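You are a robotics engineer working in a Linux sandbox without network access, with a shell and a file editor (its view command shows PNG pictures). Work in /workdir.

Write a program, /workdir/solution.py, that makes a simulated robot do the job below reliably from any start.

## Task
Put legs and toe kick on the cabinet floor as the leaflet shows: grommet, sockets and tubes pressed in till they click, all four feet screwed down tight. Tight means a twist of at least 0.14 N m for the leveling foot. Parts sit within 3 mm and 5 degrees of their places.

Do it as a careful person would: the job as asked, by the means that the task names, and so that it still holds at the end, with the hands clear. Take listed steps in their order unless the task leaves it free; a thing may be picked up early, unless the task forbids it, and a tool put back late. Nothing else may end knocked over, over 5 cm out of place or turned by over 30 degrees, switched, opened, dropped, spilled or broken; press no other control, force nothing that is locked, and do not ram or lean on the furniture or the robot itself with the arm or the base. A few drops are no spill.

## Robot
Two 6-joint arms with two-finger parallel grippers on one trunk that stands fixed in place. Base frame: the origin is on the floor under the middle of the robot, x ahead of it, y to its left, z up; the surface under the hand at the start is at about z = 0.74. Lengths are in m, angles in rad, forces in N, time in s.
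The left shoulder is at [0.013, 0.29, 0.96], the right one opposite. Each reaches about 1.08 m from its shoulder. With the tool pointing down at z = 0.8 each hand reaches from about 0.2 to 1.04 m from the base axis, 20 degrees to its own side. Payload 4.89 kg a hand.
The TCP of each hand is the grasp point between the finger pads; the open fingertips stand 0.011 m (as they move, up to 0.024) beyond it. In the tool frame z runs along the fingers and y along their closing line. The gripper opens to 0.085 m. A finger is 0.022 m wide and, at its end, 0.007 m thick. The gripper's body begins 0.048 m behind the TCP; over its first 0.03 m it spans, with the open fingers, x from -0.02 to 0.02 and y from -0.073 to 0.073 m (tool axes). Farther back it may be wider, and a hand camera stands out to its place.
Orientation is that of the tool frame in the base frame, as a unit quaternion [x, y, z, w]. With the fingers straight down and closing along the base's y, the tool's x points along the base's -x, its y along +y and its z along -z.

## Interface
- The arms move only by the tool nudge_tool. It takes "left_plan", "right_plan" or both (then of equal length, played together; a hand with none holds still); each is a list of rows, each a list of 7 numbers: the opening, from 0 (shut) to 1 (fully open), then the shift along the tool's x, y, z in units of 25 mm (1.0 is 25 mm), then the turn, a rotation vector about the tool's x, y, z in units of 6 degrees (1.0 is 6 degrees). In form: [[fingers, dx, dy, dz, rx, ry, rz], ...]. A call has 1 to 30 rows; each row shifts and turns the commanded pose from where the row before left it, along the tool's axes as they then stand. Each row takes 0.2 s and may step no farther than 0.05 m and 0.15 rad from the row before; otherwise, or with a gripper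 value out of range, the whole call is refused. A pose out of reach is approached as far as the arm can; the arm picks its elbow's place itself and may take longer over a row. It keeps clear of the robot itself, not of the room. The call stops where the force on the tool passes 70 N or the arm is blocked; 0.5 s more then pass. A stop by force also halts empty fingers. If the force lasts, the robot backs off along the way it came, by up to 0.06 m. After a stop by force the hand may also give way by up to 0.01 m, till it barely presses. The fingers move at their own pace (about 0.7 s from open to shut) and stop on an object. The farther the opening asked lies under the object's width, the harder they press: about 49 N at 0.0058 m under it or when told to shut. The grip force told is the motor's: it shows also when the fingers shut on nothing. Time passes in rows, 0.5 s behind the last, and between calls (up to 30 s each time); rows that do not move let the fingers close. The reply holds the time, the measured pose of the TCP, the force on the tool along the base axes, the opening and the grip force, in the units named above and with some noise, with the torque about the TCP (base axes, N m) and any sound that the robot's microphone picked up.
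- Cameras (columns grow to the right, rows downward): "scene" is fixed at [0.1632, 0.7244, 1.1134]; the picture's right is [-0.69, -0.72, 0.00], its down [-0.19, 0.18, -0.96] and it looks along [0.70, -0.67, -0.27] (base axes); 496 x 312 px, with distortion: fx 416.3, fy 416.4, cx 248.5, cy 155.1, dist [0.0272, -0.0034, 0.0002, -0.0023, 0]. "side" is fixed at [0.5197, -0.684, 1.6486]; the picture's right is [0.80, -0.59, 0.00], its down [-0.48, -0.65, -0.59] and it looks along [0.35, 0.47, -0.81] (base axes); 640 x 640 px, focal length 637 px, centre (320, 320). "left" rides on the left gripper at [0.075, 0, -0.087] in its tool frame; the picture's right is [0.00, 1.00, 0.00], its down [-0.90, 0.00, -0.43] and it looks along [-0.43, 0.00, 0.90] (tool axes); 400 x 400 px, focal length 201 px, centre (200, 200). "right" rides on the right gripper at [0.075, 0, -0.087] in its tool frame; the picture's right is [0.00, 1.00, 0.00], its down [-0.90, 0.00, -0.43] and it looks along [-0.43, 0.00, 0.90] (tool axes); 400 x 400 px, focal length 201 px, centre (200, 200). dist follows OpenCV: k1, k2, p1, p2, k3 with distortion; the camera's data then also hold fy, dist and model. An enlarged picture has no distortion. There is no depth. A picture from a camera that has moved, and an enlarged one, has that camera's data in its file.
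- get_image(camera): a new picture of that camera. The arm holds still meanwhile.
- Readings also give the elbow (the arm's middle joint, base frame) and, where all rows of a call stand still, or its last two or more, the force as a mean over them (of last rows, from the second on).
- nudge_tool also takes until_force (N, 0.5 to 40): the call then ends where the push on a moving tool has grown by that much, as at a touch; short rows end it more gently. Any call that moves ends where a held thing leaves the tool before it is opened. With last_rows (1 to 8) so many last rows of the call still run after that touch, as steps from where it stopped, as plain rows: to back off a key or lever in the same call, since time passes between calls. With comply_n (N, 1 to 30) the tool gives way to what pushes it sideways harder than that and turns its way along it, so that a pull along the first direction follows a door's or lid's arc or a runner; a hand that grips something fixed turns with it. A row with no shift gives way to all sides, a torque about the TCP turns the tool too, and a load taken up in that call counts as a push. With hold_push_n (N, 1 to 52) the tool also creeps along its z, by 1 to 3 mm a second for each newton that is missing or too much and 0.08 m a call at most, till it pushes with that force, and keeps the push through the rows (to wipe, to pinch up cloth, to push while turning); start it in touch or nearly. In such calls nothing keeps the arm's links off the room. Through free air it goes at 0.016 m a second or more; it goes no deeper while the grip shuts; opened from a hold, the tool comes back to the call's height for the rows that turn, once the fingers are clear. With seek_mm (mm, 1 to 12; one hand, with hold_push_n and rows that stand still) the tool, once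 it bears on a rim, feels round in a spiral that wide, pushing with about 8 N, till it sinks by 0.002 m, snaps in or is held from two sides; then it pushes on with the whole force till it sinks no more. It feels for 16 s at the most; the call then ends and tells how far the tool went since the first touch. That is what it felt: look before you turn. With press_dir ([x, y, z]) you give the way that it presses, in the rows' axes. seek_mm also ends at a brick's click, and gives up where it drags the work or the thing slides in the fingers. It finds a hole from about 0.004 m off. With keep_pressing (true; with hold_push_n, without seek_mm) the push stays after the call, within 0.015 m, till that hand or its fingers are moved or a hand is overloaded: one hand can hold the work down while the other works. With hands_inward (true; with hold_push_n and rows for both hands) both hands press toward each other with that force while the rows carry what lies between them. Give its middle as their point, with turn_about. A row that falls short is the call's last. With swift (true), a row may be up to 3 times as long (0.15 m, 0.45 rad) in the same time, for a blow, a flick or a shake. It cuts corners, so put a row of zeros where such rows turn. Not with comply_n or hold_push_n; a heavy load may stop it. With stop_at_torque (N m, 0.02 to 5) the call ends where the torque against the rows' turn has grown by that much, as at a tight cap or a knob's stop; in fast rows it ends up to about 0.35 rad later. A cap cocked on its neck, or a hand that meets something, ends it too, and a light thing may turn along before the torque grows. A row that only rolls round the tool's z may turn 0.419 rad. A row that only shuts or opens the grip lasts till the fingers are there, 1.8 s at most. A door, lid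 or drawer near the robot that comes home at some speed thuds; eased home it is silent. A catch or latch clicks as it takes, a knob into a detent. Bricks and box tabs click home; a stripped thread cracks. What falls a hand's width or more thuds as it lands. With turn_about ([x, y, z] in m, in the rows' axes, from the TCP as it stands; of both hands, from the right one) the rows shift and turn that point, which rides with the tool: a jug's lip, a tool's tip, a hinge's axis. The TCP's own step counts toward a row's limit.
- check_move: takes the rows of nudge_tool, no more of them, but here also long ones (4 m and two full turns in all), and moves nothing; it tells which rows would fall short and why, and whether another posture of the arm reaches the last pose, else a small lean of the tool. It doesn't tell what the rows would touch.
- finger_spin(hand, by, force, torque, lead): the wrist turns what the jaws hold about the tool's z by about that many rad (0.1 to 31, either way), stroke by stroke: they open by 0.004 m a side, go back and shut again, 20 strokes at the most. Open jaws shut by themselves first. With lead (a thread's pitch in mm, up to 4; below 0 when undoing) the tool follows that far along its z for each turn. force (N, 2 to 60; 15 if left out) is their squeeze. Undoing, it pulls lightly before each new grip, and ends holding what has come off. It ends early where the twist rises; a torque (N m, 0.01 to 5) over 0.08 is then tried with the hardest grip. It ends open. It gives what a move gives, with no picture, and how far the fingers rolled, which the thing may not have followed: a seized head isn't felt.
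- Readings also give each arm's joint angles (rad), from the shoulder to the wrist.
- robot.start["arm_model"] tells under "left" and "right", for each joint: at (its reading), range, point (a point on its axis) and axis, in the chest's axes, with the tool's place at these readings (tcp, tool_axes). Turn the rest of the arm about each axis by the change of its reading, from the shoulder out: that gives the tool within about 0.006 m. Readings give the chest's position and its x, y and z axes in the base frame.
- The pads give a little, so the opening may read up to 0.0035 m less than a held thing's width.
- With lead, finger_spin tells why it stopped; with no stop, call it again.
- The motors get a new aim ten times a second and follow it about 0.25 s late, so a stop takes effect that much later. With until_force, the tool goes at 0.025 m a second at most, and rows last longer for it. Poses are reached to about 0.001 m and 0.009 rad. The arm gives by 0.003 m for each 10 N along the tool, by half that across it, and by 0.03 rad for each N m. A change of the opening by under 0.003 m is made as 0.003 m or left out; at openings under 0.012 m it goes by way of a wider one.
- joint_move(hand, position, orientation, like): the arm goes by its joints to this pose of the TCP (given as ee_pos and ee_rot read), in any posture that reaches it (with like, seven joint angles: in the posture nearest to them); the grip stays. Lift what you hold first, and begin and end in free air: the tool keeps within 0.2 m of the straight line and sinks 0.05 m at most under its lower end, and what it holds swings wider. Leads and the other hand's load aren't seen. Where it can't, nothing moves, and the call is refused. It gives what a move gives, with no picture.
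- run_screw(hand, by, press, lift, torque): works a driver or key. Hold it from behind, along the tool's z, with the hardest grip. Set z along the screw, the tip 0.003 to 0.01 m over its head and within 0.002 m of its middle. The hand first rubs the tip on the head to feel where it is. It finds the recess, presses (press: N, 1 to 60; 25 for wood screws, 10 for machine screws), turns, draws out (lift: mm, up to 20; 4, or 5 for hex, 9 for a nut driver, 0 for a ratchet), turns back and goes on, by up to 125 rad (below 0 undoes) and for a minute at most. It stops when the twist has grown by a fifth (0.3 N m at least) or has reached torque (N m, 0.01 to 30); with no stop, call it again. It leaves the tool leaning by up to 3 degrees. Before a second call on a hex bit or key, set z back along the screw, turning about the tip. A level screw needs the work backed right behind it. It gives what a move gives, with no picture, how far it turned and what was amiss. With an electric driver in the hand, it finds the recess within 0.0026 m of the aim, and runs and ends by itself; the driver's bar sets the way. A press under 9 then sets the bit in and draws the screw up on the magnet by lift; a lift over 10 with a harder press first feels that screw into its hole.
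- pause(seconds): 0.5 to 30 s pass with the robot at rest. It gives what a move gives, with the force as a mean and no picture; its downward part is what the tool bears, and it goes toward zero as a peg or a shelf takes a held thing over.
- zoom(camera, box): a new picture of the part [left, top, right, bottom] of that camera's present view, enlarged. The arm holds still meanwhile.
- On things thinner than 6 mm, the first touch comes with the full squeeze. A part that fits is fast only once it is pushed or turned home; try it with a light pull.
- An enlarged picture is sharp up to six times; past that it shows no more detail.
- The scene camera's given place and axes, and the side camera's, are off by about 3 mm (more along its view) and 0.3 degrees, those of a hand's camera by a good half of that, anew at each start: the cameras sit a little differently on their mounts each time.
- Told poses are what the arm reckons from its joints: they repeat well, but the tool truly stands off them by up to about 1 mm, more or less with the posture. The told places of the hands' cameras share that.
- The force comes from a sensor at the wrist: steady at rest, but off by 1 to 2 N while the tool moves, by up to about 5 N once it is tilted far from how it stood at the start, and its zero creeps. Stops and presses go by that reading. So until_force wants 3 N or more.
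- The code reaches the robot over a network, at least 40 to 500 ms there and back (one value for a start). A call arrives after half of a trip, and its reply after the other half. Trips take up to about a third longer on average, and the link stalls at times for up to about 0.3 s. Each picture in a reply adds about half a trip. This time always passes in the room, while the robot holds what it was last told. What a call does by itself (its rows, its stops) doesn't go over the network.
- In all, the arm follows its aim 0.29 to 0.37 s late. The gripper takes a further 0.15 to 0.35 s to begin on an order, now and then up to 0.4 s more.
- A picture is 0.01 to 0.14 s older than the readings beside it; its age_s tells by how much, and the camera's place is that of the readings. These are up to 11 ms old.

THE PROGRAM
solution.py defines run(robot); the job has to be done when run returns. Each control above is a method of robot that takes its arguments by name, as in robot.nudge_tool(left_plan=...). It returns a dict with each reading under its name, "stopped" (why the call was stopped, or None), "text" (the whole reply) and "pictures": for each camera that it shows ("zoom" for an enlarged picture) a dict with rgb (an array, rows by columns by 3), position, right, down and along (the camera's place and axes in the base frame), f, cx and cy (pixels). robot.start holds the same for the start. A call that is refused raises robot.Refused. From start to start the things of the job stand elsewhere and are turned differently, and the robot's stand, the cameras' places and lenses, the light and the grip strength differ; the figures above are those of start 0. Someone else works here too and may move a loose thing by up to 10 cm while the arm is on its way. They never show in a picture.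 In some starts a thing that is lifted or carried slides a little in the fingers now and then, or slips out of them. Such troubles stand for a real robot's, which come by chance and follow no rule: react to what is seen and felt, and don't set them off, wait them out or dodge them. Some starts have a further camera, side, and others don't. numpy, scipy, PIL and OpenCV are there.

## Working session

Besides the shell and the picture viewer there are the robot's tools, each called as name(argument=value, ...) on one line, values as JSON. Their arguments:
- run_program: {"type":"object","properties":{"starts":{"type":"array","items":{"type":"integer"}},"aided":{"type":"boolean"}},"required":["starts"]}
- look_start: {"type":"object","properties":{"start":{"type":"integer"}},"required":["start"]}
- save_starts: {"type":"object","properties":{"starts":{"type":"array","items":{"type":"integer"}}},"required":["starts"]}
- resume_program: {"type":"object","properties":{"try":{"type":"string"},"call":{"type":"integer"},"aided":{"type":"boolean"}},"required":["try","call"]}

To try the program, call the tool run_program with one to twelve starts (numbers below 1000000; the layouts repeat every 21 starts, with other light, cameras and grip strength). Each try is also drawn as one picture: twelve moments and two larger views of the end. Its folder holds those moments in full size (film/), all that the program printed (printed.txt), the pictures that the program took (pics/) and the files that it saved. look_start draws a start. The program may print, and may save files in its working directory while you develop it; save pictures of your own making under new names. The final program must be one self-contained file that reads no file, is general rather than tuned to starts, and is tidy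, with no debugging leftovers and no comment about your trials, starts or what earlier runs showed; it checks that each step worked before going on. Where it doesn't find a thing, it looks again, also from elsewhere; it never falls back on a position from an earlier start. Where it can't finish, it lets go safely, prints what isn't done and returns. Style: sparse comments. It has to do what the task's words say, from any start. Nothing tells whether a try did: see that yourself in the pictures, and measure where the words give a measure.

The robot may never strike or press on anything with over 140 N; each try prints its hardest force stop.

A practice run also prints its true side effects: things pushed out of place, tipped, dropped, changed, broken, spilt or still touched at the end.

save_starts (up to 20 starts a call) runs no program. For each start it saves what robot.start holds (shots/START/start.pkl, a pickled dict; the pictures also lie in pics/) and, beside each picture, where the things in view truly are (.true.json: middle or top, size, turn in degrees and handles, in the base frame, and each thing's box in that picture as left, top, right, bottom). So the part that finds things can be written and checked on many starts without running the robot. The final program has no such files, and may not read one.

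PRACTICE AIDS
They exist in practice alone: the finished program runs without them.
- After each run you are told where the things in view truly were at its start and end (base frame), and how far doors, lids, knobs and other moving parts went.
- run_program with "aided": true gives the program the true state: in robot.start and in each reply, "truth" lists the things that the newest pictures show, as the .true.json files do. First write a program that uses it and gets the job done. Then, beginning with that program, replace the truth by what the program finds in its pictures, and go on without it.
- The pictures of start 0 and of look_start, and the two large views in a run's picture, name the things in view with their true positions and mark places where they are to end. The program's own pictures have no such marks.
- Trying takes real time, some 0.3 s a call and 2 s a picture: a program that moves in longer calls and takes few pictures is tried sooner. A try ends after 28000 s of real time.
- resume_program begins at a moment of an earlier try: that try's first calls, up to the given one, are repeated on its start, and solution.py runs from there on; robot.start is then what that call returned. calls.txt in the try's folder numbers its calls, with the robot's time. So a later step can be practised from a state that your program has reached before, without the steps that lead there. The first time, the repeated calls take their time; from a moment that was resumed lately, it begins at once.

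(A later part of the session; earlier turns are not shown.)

run_program(starts=[400,401,402,403,404,405,406,407,408,409,410,411])

```text
start 400: the program ran to its end; ended at 1815 s after 741 calls; force stops 0; side effects: none; picture: runs/026_start400/film.png
truly, at the start (base frame, m): toe kick board middle [0.877, 0.244, 0.785], turned -1.0 degrees; pipe grommet middle [0.831, -0.573, 0.751], turned -158.0 degrees; leg socket middle [0.744, -0.551, 0.759], turned -119.0 degrees; leg socket middle [0.656, -0.05, 0.759], turned 178.0 degrees; leg socket middle [0.842, -0.285, 0.759], turned 44.0 degrees; leg socket middle [1.031, -0.433, 0.759], turned -85.0 degrees; leg tube middle [0.713, -0.284, 0.755], turned 20.0 degrees; leg tube middle [0.906, -0.459, 0.755], turned -70.0 degrees; leg tube middle [0.68, -0.423, 0.755], turned 175.0 degrees; leg tube middle [0.798, -0.395, 0.755], turned -139.0 degrees; leveling foot middle [0.656, 0.071, 0.758], turned 11.0 degrees; leveling foot middle [0.674, 0.438, 0.758], turned -55.0 degrees; leveling foot middle [0.893, 0.34, 0.758], turned -142.0 degrees; leveling foot middle [0.665, 0.277, 0.758], turned 89.0 degrees; slotted rest middle [0.876, 0.217, 0.754], turned -1.0 degrees; cabinet floor panel middle [0.825, -0.05, 0.749], turned -90.0 degrees
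truly, at the end (base frame, m): toe kick board middle [0.757, -0.052, 0.795], turned -90.0 degrees; pipe grommet middle [0.835, -0.051, 0.757], turned -119.0 degrees; leg socket middle [0.9, 0.064, 0.766], turned -79.0 degrees; leg socket middle [0.77, 0.064, 0.766], turned -172.0 degrees; leg socket middle [0.9, -0.166, 0.766], turned 51.0 degrees; leg socket middle [0.77, -0.166, 0.766], turned -64.0 degrees; leg tube middle [0.77, 0.064, 0.807], turned -158.0 degrees; leg tube middle [0.77, -0.166, 0.807], turned -177.0 degrees; leg tube middle [0.9, -0.166, 0.807], turned -80.0 degrees; leg tube middle [0.9, 0.064, 0.807], turned -160.0 degrees; leveling foot middle [0.9, -0.166, 0.848], turned -8.0 degrees; leveling foot middle [0.77, -0.166, 0.848], turned -95.0 degrees; leveling foot middle [0.77, 0.064, 0.848], turned -162.0 degrees; leveling foot middle [0.9, 0.064, 0.848], turned 79.0 degrees

start 401: the program ran to its end; ended at 1733 s after 707 calls; force stops 0; side effects: none; picture: runs/026_start401/film.png
truly, at the start (base frame, m): toe kick board middle [0.903, 0.248, 0.785], turned -2.0 degrees; pipe grommet middle [1.064, -0.345, 0.751], turned 81.0 degrees; leg socket middle [0.98, -0.257, 0.759], turned 179.0 degrees; leg socket middle [0.702, -0.019, 0.759], turned 32.0 degrees; leg socket middle [0.802, -0.248, 0.759], turned 7.0 degrees; leg socket middle [0.889, -0.267, 0.759], turned 162.0 degrees; leg tube middle [0.678, -0.122, 0.755], turned 30.0 degrees; leg tube middle [0.712, -0.229, 0.755], turned -48.0 degrees; leg tube middle [0.942, -0.417, 0.755], turned -32.0 degrees; leg tube middle [0.77, -0.476, 0.755], turned -122.0 degrees; leveling foot middle [0.702, 0.119, 0.758], turned -31.0 degrees; leveling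 foot middle [0.762, 0.365, 0.758], turned 140.0 degrees; leveling foot middle [0.757, 0.474, 0.758], turned 120.0 degrees; leveling foot middle [0.95, 0.409, 0.758], turned -65.0 degrees; slotted rest middle [0.902, 0.221, 0.754], turned -2.0 degrees; cabinet floor panel middle [0.875, 0.0, 0.749], turned -90.0 degrees
truly, at the end (base frame, m): toe kick board middle [0.806, -0.001, 0.795], turned -90.0 degrees; pipe grommet middle [0.885, 0.0, 0.757], turned 101.0 degrees; leg socket middle [0.82, -0.115, 0.766], turned -178.0 degrees; leg socket middle [0.95, 0.115, 0.766], turned 42.0 degrees; leg socket middle [0.82, 0.115, 0.766], turned 36.0 degrees; leg socket middle [0.95, -0.115, 0.766], turned 172.0 degrees; leg tube middle [0.95, 0.115, 0.807], turned -151.0 degrees; leg tube middle [0.95, -0.115, 0.807], turned -170.0 degrees; leg tube middle [0.82, -0.115, 0.807], turned -160.0 degrees; leg tube middle [0.82, 0.115, 0.807], turned -150.0 degrees; leveling foot middle [0.95, -0.115, 0.848], turned -41.0 degrees; leveling foot middle [0.82, 0.115, 0.848], turned 120.0 degrees; leveling foot middle [0.82, -0.115, 0.848], turned 72.0 degrees; leveling foot middle [0.95, 0.115, 0.848], turned -79.0 degrees

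start 402: the program ran to its end; ended at 1671 s after 776 calls; force stops 0; side effects: none; picture: runs/026_start402/film.png
truly, at the start (base frame, m): toe kick board middle [0.866, 0.195, 0.785], turned -5.0 degrees; pipe grommet middle [0.982, -0.49, 0.751], turned 33.0 degrees; leg socket middle [0.72, -0.316, 0.759], turned -121.0 degrees; leg socket middle [0.705, -0.159, 0.759], turned -99.0 degrees; leg socket middle [0.913, -0.263, 0.759], turned 78.0 degrees; leg socket middle [0.82, -0.288, 0.759], turned 43.0 degrees; leg tube middle [0.772, -0.451, 0.755], turned -172.0 degrees; leg tube middle [0.926, -0.359, 0.755], turned -80.0 degrees; leg tube middle [0.834, -0.576, 0.755], turned -52.0 degrees; leg tube middle [0.848, -0.384, 0.755], turned 39.0 degrees; leveling foot middle [0.736, 0.416, 0.758], turned -147.0 degrees; leveling foot middle [0.778, 0.312, 0.758], turned 37.0 degrees; leveling foot middle [0.893, 0.301, 0.758], turned 34.0 degrees; leveling foot middle [1.064, 0.358, 0.758], turned -19.0 degrees
truly, at the end (base frame, m): toe kick board middle [0.807, -0.051, 0.795], turned -90.0 degrees; pipe grommet middle [0.885, -0.05, 0.757], turned 63.0 degrees; leg socket middle [0.82, 0.065, 0.766], turned -101.0 degrees; leg socket middle [0.95, 0.065, 0.766], turned -79.0 degrees; leg socket middle [0.82, -0.165, 0.766], turned 48.0 degrees; leg socket middle [0.95, -0.165, 0.766], turned 53.0 degrees; leg tube middle [0.95, 0.065, 0.807], turned -120.0 degrees; leg tube middle [0.82, -0.165, 0.807], turned -177.0 degrees; leg tube middle [0.95, -0.165, 0.807], turned 178.0 degrees; leg tube middle [0.82, 0.065, 0.807], turned -150.0 degrees; leveling foot middle [0.82, 0.065, 0.848], turned -177.0 degrees; leveling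 foot middle [0.95, -0.165, 0.848], turned 10.0 degrees; leveling foot middle [0.95, 0.065, 0.848], turned 24.0 degrees; leveling foot middle [0.82, -0.165, 0.848], turned -49.0 degrees

start 403: the program ran to its end; ended at 1590 s after 748 calls; force stops 0; side effects: none; picture: runs/026_start403/film.png
truly, at the start (base frame, m): toe kick board middle [0.856, 0.253, 0.785], turned -2.0 degrees; pipe grommet middle [0.924, -0.507, 0.751], turned -48.0 degrees; leg socket middle [0.662, -0.428, 0.759], turned -68.0 degrees; leg socket middle [0.81, -0.271, 0.759], turned -95.0 degrees; leg socket middle [0.703, -0.126, 0.759], turned 156.0 degrees; leg socket middle [0.891, -0.343, 0.759], turned 85.0 degrees; leg tube middle [0.681, -0.317, 0.755], turned 105.0 degrees; leg tube middle [0.761, -0.352, 0.755], turned -22.0 degrees; leg tube middle [0.771, -0.403, 0.755], turned -36.0 degrees; leg tube middle [0.929, -0.245, 0.755], turned 138.0 degrees; leveling foot middle [0.806, 0.498, 0.758], turned -166.0 degrees; leveling foot middle [0.704, 0.347, 0.758], turned -165.0 degrees; leveling foot middle [0.985, 0.345, 0.758], turned -24.0 degrees; leveling foot middle [0.975, 0.508, 0.758], turned 39.0 degrees; slotted rest middle [0.855, 0.227, 0.754], turned -2.0 degrees
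truly, at the end (base frame, m): toe kick board middle [0.808, -0.002, 0.795], turned -90.0 degrees; pipe grommet middle [0.885, -0.001, 0.757], turned -17.0 degrees; leg socket middle [0.82, 0.114, 0.766], turned -28.0 degrees; leg socket middle [0.95, -0.116, 0.766], turned -86.0 degrees; leg socket middle [0.95, 0.114, 0.766], turned 166.0 degrees; leg socket middle [0.82, -0.116, 0.766], turned 95.0 degrees; leg tube middle [0.95, 0.114, 0.807], turned -160.0 degrees; leg tube middle [0.82, -0.116, 0.807], turned -170.0 degrees; leg tube middle [0.82, 0.114, 0.807], turned -160.0 degrees; leg tube middle [0.95, -0.116, 0.807], turned -170.0 degrees; leveling foot middle [0.82, 0.114, 0.848], turned 164.0 degrees; leveling foot middle [0.95, -0.116, 0.848], turned 161.0 degrees; leveling foot middle [0.95, 0.114, 0.848], turned -35.0 degrees; leveling foot middle [0.82, -0.116, 0.848], turned -2.0 degrees

start 404: the program ran to its end; ended at 1843 s after 787 calls; force stops 0; side effects: none; picture: runs/026_start404/film.png
truly, at the start (base frame, m): toe kick board middle [0.882, 0.197, 0.785], turned 4.0 degrees; pipe grommet middle [0.721, -0.49, 0.751], turned 88.0 degrees; leg socket middle [0.946, -0.506, 0.759], turned -114.0 degrees; leg socket middle [0.856, -0.285, 0.759], turned 162.0 degrees; leg socket middle [0.964, -0.262, 0.759], turned -146.0 degrees; leg socket middle [0.709, -0.236, 0.759], turned -95.0 degrees; leg tube middle [0.819, -0.354, 0.755], turned 179.0 degrees; leg tube middle [1.088, -0.435, 0.755], turned -45.0 degrees; leg tube middle [0.974, -0.372, 0.755], turned 32.0 degrees; leg tube middle [0.825, -0.464, 0.755], turned -101.0 degrees; leveling foot middle [0.872, 0.462, 0.758], turned 177.0 degrees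; leveling foot middle [0.751, 0.446, 0.758], turned -96.0 degrees; leveling foot middle [0.902, 0.301, 0.758], turned 76.0 degrees; leveling foot middle [1.108, 0.347, 0.758], turned -153.0 degrees
truly, at the end (base frame, m): toe kick board middle [0.807, -0.051, 0.795], turned -90.0 degrees; pipe grommet middle [0.885, -0.05, 0.757], turned 131.0 degrees; leg socket middle [0.82, 0.065, 0.766], turned -85.0 degrees; leg socket middle [0.95, -0.166, 0.766], turned 171.0 degrees; leg socket middle [0.82, -0.165, 0.766], turned 163.0 degrees; leg socket middle [0.95, 0.064, 0.766], turned -95.0 degrees; leg tube middle [0.95, -0.166, 0.807], turned -120.0 degrees; leg tube middle [0.82, -0.165, 0.807], turned 176.0 degrees; leg tube middle [0.82, 0.065, 0.807], turned -145.0 degrees; leg tube middle [0.95, 0.064, 0.807], turned -160.0 degrees; leveling foot middle [0.82, 0.065, 0.848], turned 147.0 degrees; leveling foot middle [0.82, -0.165, 0.848], turned -136.0 degrees; leveling foot middle [0.95, 0.064, 0.848], turned 66.0 degrees; leveling foot middle [0.95, -0.166, 0.848], turned 177.0 degrees

start 405: the program ran to its end; ended at 2000 s after 883 calls; force stops 0; side effects: none; picture: runs/026_start405/film.png
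truly, at the start (base frame, m): toe kick board middle [0.803, 0.26, 0.785], turned 1.0 degrees; pipe grommet middle [0.972, -0.375, 0.751], turned -16.0 degrees; leg socket middle [0.645, 0.008, 0.759], turned 177.0 degrees; leg socket middle [0.686, -0.263, 0.759], turned -8.0 degrees; leg socket middle [0.665, -0.465, 0.759], turned -31.0 degrees; leg socket middle [0.999, -0.288, 0.759], turned -57.0 degrees; leg tube middle [0.797, -0.251, 0.755], turned -5.0 degrees; leg tube middle [0.677, -0.357, 0.755], turned -62.0 degrees; leg tube middle [1.128, -0.391, 0.755], turned -39.0 degrees; leg tube middle [0.847, -0.353, 0.755], turned 36.0 degrees; leveling foot middle [0.656, 0.416, 0.758], turned -158.0 degrees; leveling foot middle [0.818, 0.384, 0.758], turned 63.0 degrees; leveling foot middle [0.924, 0.427, 0.758], turned 139.0 degrees; leveling foot middle [1.099, 0.37, 0.758], turned -25.0 degrees; slotted rest middle [0.804, 0.234, 0.754], turned 1.0 degrees; cabinet floor panel middle [0.825, -0.05, 0.749], turned -90.0 degrees
truly, at the end (base frame, m): toe kick board middle [0.757, -0.052, 0.795], turned -90.0 degrees; pipe grommet middle [0.836, -0.05, 0.757], turned 11.0 degrees; leg socket middle [0.9, 0.065, 0.766], turned 170.0 degrees; leg socket middle [0.77, 0.064, 0.766], turned -28.0 degrees; leg socket middle [0.901, -0.165, 0.766], turned 1.0 degrees; leg socket middle [0.771, -0.166, 0.766], turned -47.0 degrees; leg tube middle [0.901, -0.165, 0.807], turned -161.0 degrees; leg tube middle [0.9, 0.065, 0.807], turned -160.0 degrees; leg tube middle [0.771, -0.166, 0.807], turned -134.0 degrees; leg tube middle [0.77, 0.064, 0.807], turned 180.0 degrees; leveling foot middle [0.77, 0.064, 0.848], turned 172.0 degrees; leveling foot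 middle [0.901, -0.165, 0.848], turned 23.0 degrees; leveling foot middle [0.9, 0.065, 0.848], turned 124.0 degrees; leveling foot middle [0.771, -0.166, 0.848], turned -55.0 degrees; slotted rest middle [0.804, 0.234, 0.754], turned 1.0 degrees
Looking again: the socket slipped out of the fingers.
Looking again: the tube slipped out of the fingers.

start 406: the program ran to its end; ended at 1579 s after 705 calls; force stops 0; side effects: none; picture: runs/026_start406/film.png
truly, at the start (base frame, m): toe kick board middle [0.777, 0.312, 0.785], turned -8.0 degrees; pipe grommet middle [0.651, -0.318, 0.751], turned 42.0 degrees; leg socket middle [0.654, -0.218, 0.759], turned -67.0 degrees; leg socket middle [0.772, -0.328, 0.759], turned -107.0 degrees; leg socket middle [0.879, -0.309, 0.759], turned -3.0 degrees; leg socket middle [1.002, -0.387, 0.759], turned -122.0 degrees; leg tube middle [0.737, -0.447, 0.755], turned -67.0 degrees; leg tube middle [0.815, -0.204, 0.755], turned 172.0 degrees; leg tube middle [0.982, -0.187, 0.755], turned 85.0 degrees; leg tube middle [0.959, -0.538, 0.755], turned 149.0 degrees; leveling foot middle [0.741, 0.422, 0.758], turned 87.0 degrees; leveling foot middle [0.632, 0.106, 0.758], turned -129.0 degrees; leveling foot middle [1.002, 0.21, 0.758], turned -22.0 degrees; leveling foot middle [0.957, 0.517, 0.758], turned -7.0 degrees; slotted rest middle [0.773, 0.286, 0.754], turned -8.0 degrees; cabinet floor panel middle [0.825, 0.0, 0.749], turned -90.0 degrees
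truly, at the end (base frame, m): toe kick board middle [0.758, -0.001, 0.795], turned -90.0 degrees; pipe grommet middle [0.835, -0.001, 0.757], turned 62.0 degrees; leg socket middle [0.901, 0.114, 0.766], turned -8.0 degrees; leg socket middle [0.771, 0.114, 0.766], turned -78.0 degrees; leg socket middle [0.9, -0.116, 0.766], turned 8.0 degrees; leg socket middle [0.77, -0.116, 0.766], turned -112.0 degrees; leg tube middle [0.9, -0.116, 0.807], turned -170.0 degrees; leg tube middle [0.901, 0.114, 0.807], turned -92.0 degrees; leg tube middle [0.771, 0.114, 0.807], turned -135.0 degrees; leg tube middle [0.77, -0.116, 0.807], turned -50.0 degrees; leveling foot middle [0.901, 0.114, 0.848], turned 67.0 degrees; leveling foot middle [0.9, -0.116, 0.848], turned -149.0 degrees; leveling foot middle [0.77, -0.116, 0.848], turned -51.0 degrees; leveling foot middle [0.771, 0.114, 0.848], turned -26.0 degrees; slotted rest middle [0.773, 0.287, 0.754], turned -9.0 degrees

start 407: the program ran to its end; ended at 2047 s after 890 calls; force stops 0; side effects: none; picture: runs/026_start407/film.png
truly, at the start (base frame, m): toe kick board middle [0.802, 0.241, 0.785], turned 5.0 degrees; pipe grommet middle [0.886, -0.259, 0.751], turned 165.0 degrees; leg socket middle [0.862, -0.364, 0.759], turned 114.0 degrees; leg socket middle [0.652, -0.086, 0.759], turned 95.0 degrees; leg socket middle [0.715, -0.264, 0.759], turned 115.0 degrees; leg socket middle [0.967, -0.403, 0.759], turned 175.0 degrees; leg tube middle [0.662, -0.369, 0.755], turned 9.0 degrees; leg tube middle [0.785, -0.354, 0.755], turned 94.0 degrees; leg tube middle [0.649, -0.511, 0.755], turned 95.0 degrees; leg tube middle [0.827, -0.468, 0.755], turned 140.0 degrees; leveling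 foot middle [0.64, 0.366, 0.758], turned 5.0 degrees; leveling foot middle [0.775, 0.342, 0.758], turned -91.0 degrees; leveling foot middle [0.758, 0.448, 0.758], turned -5.0 degrees; leveling foot middle [1.059, 0.249, 0.758], turned 38.0 degrees; slotted rest middle [0.804, 0.215, 0.754], turned 5.0 degrees; cabinet floor panel middle [0.825, -0.05, 0.749], turned -90.0 degrees
truly, at the end (base frame, m): toe kick board middle [0.758, -0.051, 0.795], turned -90.0 degrees; pipe grommet middle [0.835, -0.051, 0.757], turned -147.0 degrees; leg socket middle [0.771, 0.064, 0.766], turned 153.0 degrees; leg socket middle [0.9, -0.166, 0.766], turned 84.0 degrees; leg socket middle [0.77, -0.166, 0.766], turned 45.0 degrees; leg socket middle [0.901, 0.064, 0.766], turned -157.0 degrees; leg tube middle [0.901, 0.064, 0.807], turned -160.0 degrees; leg tube middle [0.9, -0.166, 0.807], turned -170.0 degrees; leg tube middle [0.771, 0.064, 0.807], turned -150.0 degrees; leg tube middle [0.77, -0.166, 0.807], turned -50.0 degrees; leveling foot middle [0.901, 0.064, 0.848], turned -16.0 degrees; leveling foot middle [0.771, 0.064, 0.848], turned -111.0 degrees; leveling foot middle [0.9, -0.166, 0.848], turned -46.0 degrees; leveling foot middle [0.77, -0.166, 0.848], turned 68.0 degrees
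Trying again: the fingers did not close on the grommet.

start 408: the program ran to its end; ended at 1811 s after 746 calls; force stops 0; side effects: none; picture: runs/026_start408/film.png
truly, at the start (base frame, m): toe kick board middle [0.805, 0.321, 0.785], turned 0.0 degrees; pipe grommet middle [0.953, -0.269, 0.751], turned -119.0 degrees; leg socket middle [0.643, -0.089, 0.759], turned 39.0 degrees; leg socket middle [0.65, 0.035, 0.759], turned 40.0 degrees; leg socket middle [0.841, -0.315, 0.759], turned -113.0 degrees; leg socket middle [0.695, -0.396, 0.759], turned 128.0 degrees; leg tube middle [0.811, -0.388, 0.755], turned 175.0 degrees; leg tube middle [0.68, -0.285, 0.755], turned 154.0 degrees; leg tube middle [0.838, -0.174, 0.755], turned 45.0 degrees; leg tube middle [1.048, -0.43, 0.755], turned 156.0 degrees; leveling foot middle [0.915, 0.522, 0.758], turned 100.0 degrees; leveling foot middle [0.762, 0.43, 0.758], turned -124.0 degrees; leveling foot middle [0.881, 0.413, 0.758], turned 126.0 degrees; leveling foot middle [0.657, 0.51, 0.758], turned -115.0 degrees; slotted rest middle [0.805, 0.295, 0.754], turned 0.0 degrees; cabinet floor panel middle [0.826, 0.05, 0.749], turned -90.0 degrees
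truly, at the end (base frame, m): toe kick board middle [0.757, 0.049, 0.795], turned -90.0 degrees; pipe grommet middle [0.835, 0.05, 0.757], turned -91.0 degrees; leg socket middle [0.77, 0.165, 0.766], turned 60.0 degrees; leg socket middle [0.9, 0.165, 0.766], turned 50.0 degrees; leg socket middle [0.771, -0.065, 0.766], turned -90.0 degrees; leg socket middle [0.901, -0.065, 0.766], turned 152.0 degrees; leg tube middle [0.901, -0.065, 0.807], turned -79.0 degrees; leg tube middle [0.9, 0.165, 0.807], turned -110.0 degrees; leg tube middle [0.771, -0.065, 0.807], turned -150.0 degrees; leg tube middle [0.77, 0.165, 0.807], turned -70.0 degrees; leveling foot middle [0.771, -0.065, 0.848], turned 50.0 degrees; leveling foot middle [0.77, 0.165, 0.848], turned -144.0 degrees; leveling foot middle [0.9, 0.165, 0.848], turned 105.0 degrees; leveling foot middle [0.901, -0.065, 0.848], turned -164.0 degrees; slotted rest middle [0.805, 0.295, 0.754], turned 0.0 degrees

start 409: the program ran to its end; ended at 1684 s after 752 calls; force stops 0; side effects: none; picture: runs/026_start409/film.png
truly, at the start (base frame, m): toe kick board middle [0.797, 0.145, 0.785], turned -7.0 degrees; pipe grommet middle [0.975, -0.469, 0.751], turned 75.0 degrees; leg socket middle [0.755, -0.516, 0.759], turned -137.0 degrees; leg socket middle [0.7, -0.336, 0.759], turned 86.0 degrees; leg socket middle [0.65, -0.234, 0.759], turned -124.0 degrees; leg socket middle [0.903, -0.313, 0.759], turned 115.0 degrees; leg tube middle [0.651, -0.135, 0.755], turned 33.0 degrees; leg tube middle [0.673, -0.476, 0.755], turned -106.0 degrees; leg tube middle [0.973, -0.582, 0.755], turned -143.0 degrees; leg tube middle [0.842, -0.407, 0.755], turned 167.0 degrees;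 leveling foot middle [0.822, 0.373, 0.758], turned 26.0 degrees; leveling foot middle [0.94, 0.304, 0.758], turned 87.0 degrees; leveling foot middle [0.77, 0.249, 0.758], turned -101.0 degrees; leveling foot middle [1.013, 0.237, 0.758], turned 86.0 degrees; slotted rest middle [0.794, 0.119, 0.754], turned -7.0 degrees; cabinet floor panel middle [0.825, -0.1, 0.749], turned -90.0 degrees
truly, at the end (base frame, m): toe kick board middle [0.758, -0.1, 0.795], turned -90.0 degrees; pipe grommet middle [0.835, -0.1, 0.757], turned 95.0 degrees; leg socket middle [0.9, -0.216, 0.766], turned -116.0 degrees; leg socket middle [0.77, 0.015, 0.766], turned 106.0 degrees; leg socket middle [0.9, 0.014, 0.766], turned -135.0 degrees; leg socket middle [0.77, -0.215, 0.766], turned 65.0 degrees; leg tube middle [0.77, 0.015, 0.807], turned -160.0 degrees; leg tube middle [0.9, -0.216, 0.807], turned -180.0 degrees; leg tube middle [0.9, 0.014, 0.807], turned -160.0 degrees; leg tube middle [0.77, -0.215, 0.807], turned -50.0 degrees; leveling foot middle [0.77, 0.015, 0.848], turned -4.0 degrees; leveling foot middle [0.9, 0.014, 0.848], turned 67.0 degrees; leveling foot middle [0.9, -0.216, 0.848], turned -140.0 degrees; leveling foot middle [0.77, -0.215, 0.848], turned 66.0 degrees

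start 410: the program ran to its end; ended at 1661 s after 773 calls; force stops 0; side effects: none; picture: runs/026_start410/film.png
truly, at the start (base frame, m): toe kick board middle [0.814, 0.332, 0.785], turned 10.0 degrees; pipe grommet middle [0.788, -0.271, 0.751], turned 123.0 degrees; leg socket middle [0.648, -0.192, 0.759], turned -42.0 degrees; leg socket middle [0.752, -0.184, 0.759], turned -96.0 degrees; leg socket middle [0.952, -0.281, 0.759], turned -36.0 degrees; leg socket middle [0.941, -0.193, 0.759], turned -171.0 degrees; leg tube middle [0.766, -0.429, 0.755], turned -158.0 degrees; leg tube middle [0.912, -0.49, 0.755], turned 179.0 degrees; leg tube middle [0.667, -0.4, 0.754], turned -165.0 degrees; leg tube middle [0.675, -0.335, 0.754], turned 86.0 degrees; leveling foot middle [0.65, 0.093, 0.758], turned -118.0 degrees; leveling foot middle [0.726, 0.535, 0.758], turned -90.0 degrees; leveling foot middle [0.651, 0.211, 0.758], turned -87.0 degrees; leveling foot middle [1.079, 0.399, 0.758], turned 18.0 degrees; cabinet floor panel middle [0.826, 0.05, 0.749], turned -90.0 degrees; slotted rest middle [0.819, 0.306, 0.754], turned 10.0 degrees
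truly, at the end (base frame, m): toe kick board middle [0.757, 0.048, 0.795], turned -90.0 degrees; pipe grommet middle [0.835, 0.049, 0.757], turned 133.0 degrees; leg socket middle [0.9, 0.164, 0.766], turned -11.0 degrees; leg socket middle [0.77, 0.164, 0.766], turned -77.0 degrees; leg socket middle [0.9, -0.066, 0.766], turned -26.0 degrees; leg socket middle [0.77, -0.066, 0.766], turned 142.0 degrees; leg tube middle [0.9, 0.164, 0.807], turned -149.0 degrees; leg tube middle [0.77, -0.066, 0.807], turned -49.0 degrees; leg tube middle [0.9, -0.066, 0.807], turned -158.0 degrees; leg tube middle [0.77, 0.164, 0.807], turned -165.0 degrees; leveling foot middle [0.9, -0.066, 0.848], turned -138.0 degrees; leveling foot middle [0.9, 0.164, 0.848], turned -119.0 degrees; leveling foot middle [0.77, 0.164, 0.848], turned -87.0 degrees; leveling foot middle [0.77, -0.066, 0.848], turned -14.0 degrees; slotted rest middle [0.819, 0.306, 0.754], turned 10.0 degrees
Looking again: the socket slipped out of the fingers.

start 411: the program ran to its end; ended at 2407 s after 998 calls; force stops 0; side effects: none; picture: runs/026_start411/film.png
truly, at the start (base frame, m): toe kick board middle [0.783, 0.193, 0.785], turned 4.0 degrees; pipe grommet middle [0.818, -0.543, 0.751], turned 83.0 degrees; leg socket middle [0.638, -0.223, 0.759], turned 86.0 degrees; leg socket middle [0.805, -0.339, 0.759], turned -107.0 degrees; leg socket middle [0.937, -0.449, 0.759], turned -20.0 degrees; leg socket middle [1.073, -0.374, 0.759], turned -73.0 degrees; leg tube middle [0.7, -0.538, 0.755], turned 13.0 degrees; leg tube middle [0.677, -0.323, 0.755], turned 59.0 degrees; leg tube middle [1.054, -0.298, 0.755], turned -9.0 degrees; leg tube middle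 [0.839, -0.464, 0.755], turned 158.0 degrees; leveling foot middle [0.651, 0.32, 0.758], turned -34.0 degrees; leveling foot middle [0.839, 0.426, 0.758], turned -62.0 degrees; leveling foot middle [0.87, 0.32, 0.758], turned 45.0 degrees; leveling foot middle [1.043, 0.314, 0.758], turned 145.0 degrees; slotted rest middle [0.784, 0.167, 0.754], turned 4.0 degrees
truly, at the end (base frame, m): toe kick board middle [0.757, -0.051, 0.795], turned -90.0 degrees; pipe grommet middle [0.835, -0.051, 0.757], turned 122.0 degrees; leg socket middle [0.9, 0.064, 0.766], turned 115.0 degrees; leg socket middle [0.77, 0.064, 0.766], turned -78.0 degrees; leg socket middle [0.9, -0.166, 0.766], turned 0.0 degrees; leg socket middle [0.77, -0.166, 0.766], turned -155.0 degrees; leg tube middle [0.9, 0.064, 0.807], turned -155.0 degrees; leg tube middle [0.9, -0.166, 0.807], turned -170.0 degrees; leg tube middle [0.77, -0.166, 0.807], turned 139.0 degrees; leg tube middle [0.77, 0.064, 0.807], turned -60.0 degrees; leveling foot middle [0.9, -0.166, 0.848], turned -65.0 degrees; leveling foot middle [0.9, 0.064, 0.848], turned -82.0 degrees; leveling foot middle [0.77, 0.064, 0.848], turned 25.0 degrees; leveling foot middle [0.77, -0.166, 0.848], turned 116.0 degrees
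Trying again: the fingers did not close on the grommet.
Looking again: the socket slipped out of the fingers.
Looking again: the tube slipped out of the fingers.
Looking again: the toe kick slipped out of the fingers.
```

View /workdir/runs/026_start411/film.png

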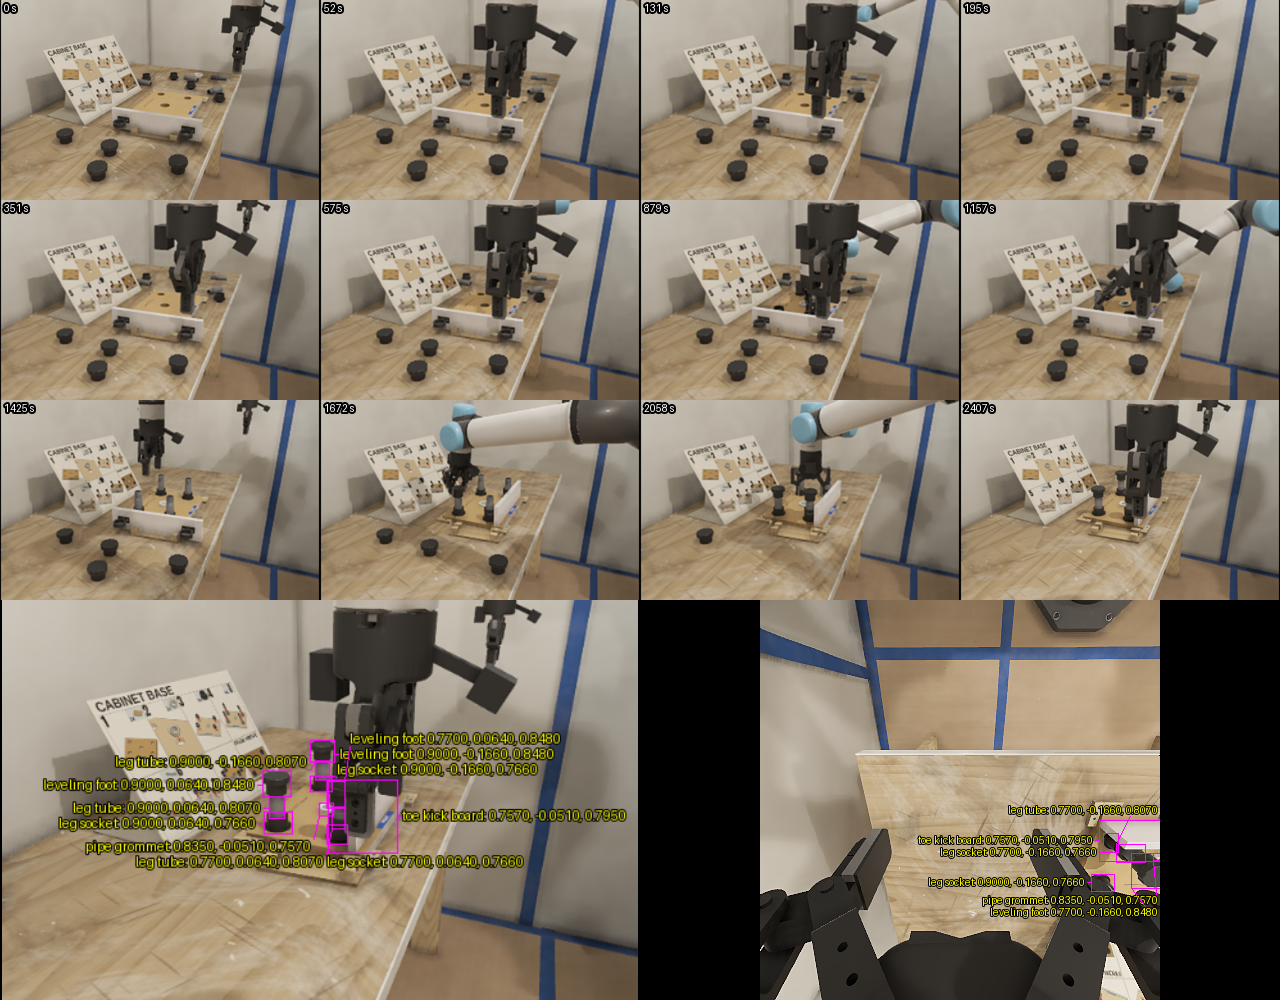

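```bash
cd /workdir && cmp solution.py old/final_026.py && echo same; grep -n "open(\|pickle\|truth\|np.load\|imread\|imwrite\|DEV" solution.py; grep -n "#" solution.py | grep -v -- "-----" | sed 's/.*#/#/' | cut -c1-130; grep -n "print(" solution.py | cut -c1-120; grep -l "Not done\|Stopped" runs/026_start*/printed.txt; ls runs/026_start411 | head; tail -4 runs/026_start411/printed.txt; grep -i -c "thud\|crack" runs/026_start*/calls.txt
```

```text
same
# m that the arm yields for each N of downward push
# rad by which a joint may stray past the range that is planned with
# put the fingertips on the part's top rim
# levels of merit
# leans that only serve to carry a part that stands on its head
# how far a thing's shape and pose are trusted
# shallow holds, for a part that has come to lie against something
# onto its side; or still on its head, to where there is room to tip it
# Places to look from, for the left hand: x, y, z, heading and lean in degrees. The right hand mirrors them.
# Headings and leans to look at a point from.
# its long edges fit wherever it stands along them
# N m
# what the task allows, and what the cameras may be off
# any deeper, and the hand has met nothing
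1891:            print(f"Looking again: {lost}.")
1927:                print(f"Trying again: {trouble}.")
1944:                print(f"Not done: a {thing.shape.name} is not seen in its place.")
1964:        print(f"Stopped: {trouble}.")
1967:        print(f"Not done: the {shape.name}{HOLE_NAMES[hole]}.")
calls.txt
film
film.png
pics
printed.txt
solution.py
Trying again: the fingers did not close on the grommet.
Looking again: the socket slipped out of the fingers.
Looking again: the tube slipped out of the fingers.
Looking again: the toe kick slipped out of the fingers.
runs/026_start400/calls.txt:0
runs/026_start401/calls.txt:0
runs/026_start402/calls.txt:0
runs/026_start403/calls.txt:0
runs/026_start404/calls.txt:0
runs/026_start405/calls.txt:0
runs/026_start406/calls.txt:0
runs/026_start407/calls.txt:0
runs/026_start408/calls.txt:0
runs/026_start409/calls.txt:0
runs/026_start410/calls.txt:0
runs/026_start411/calls.txt:0
```

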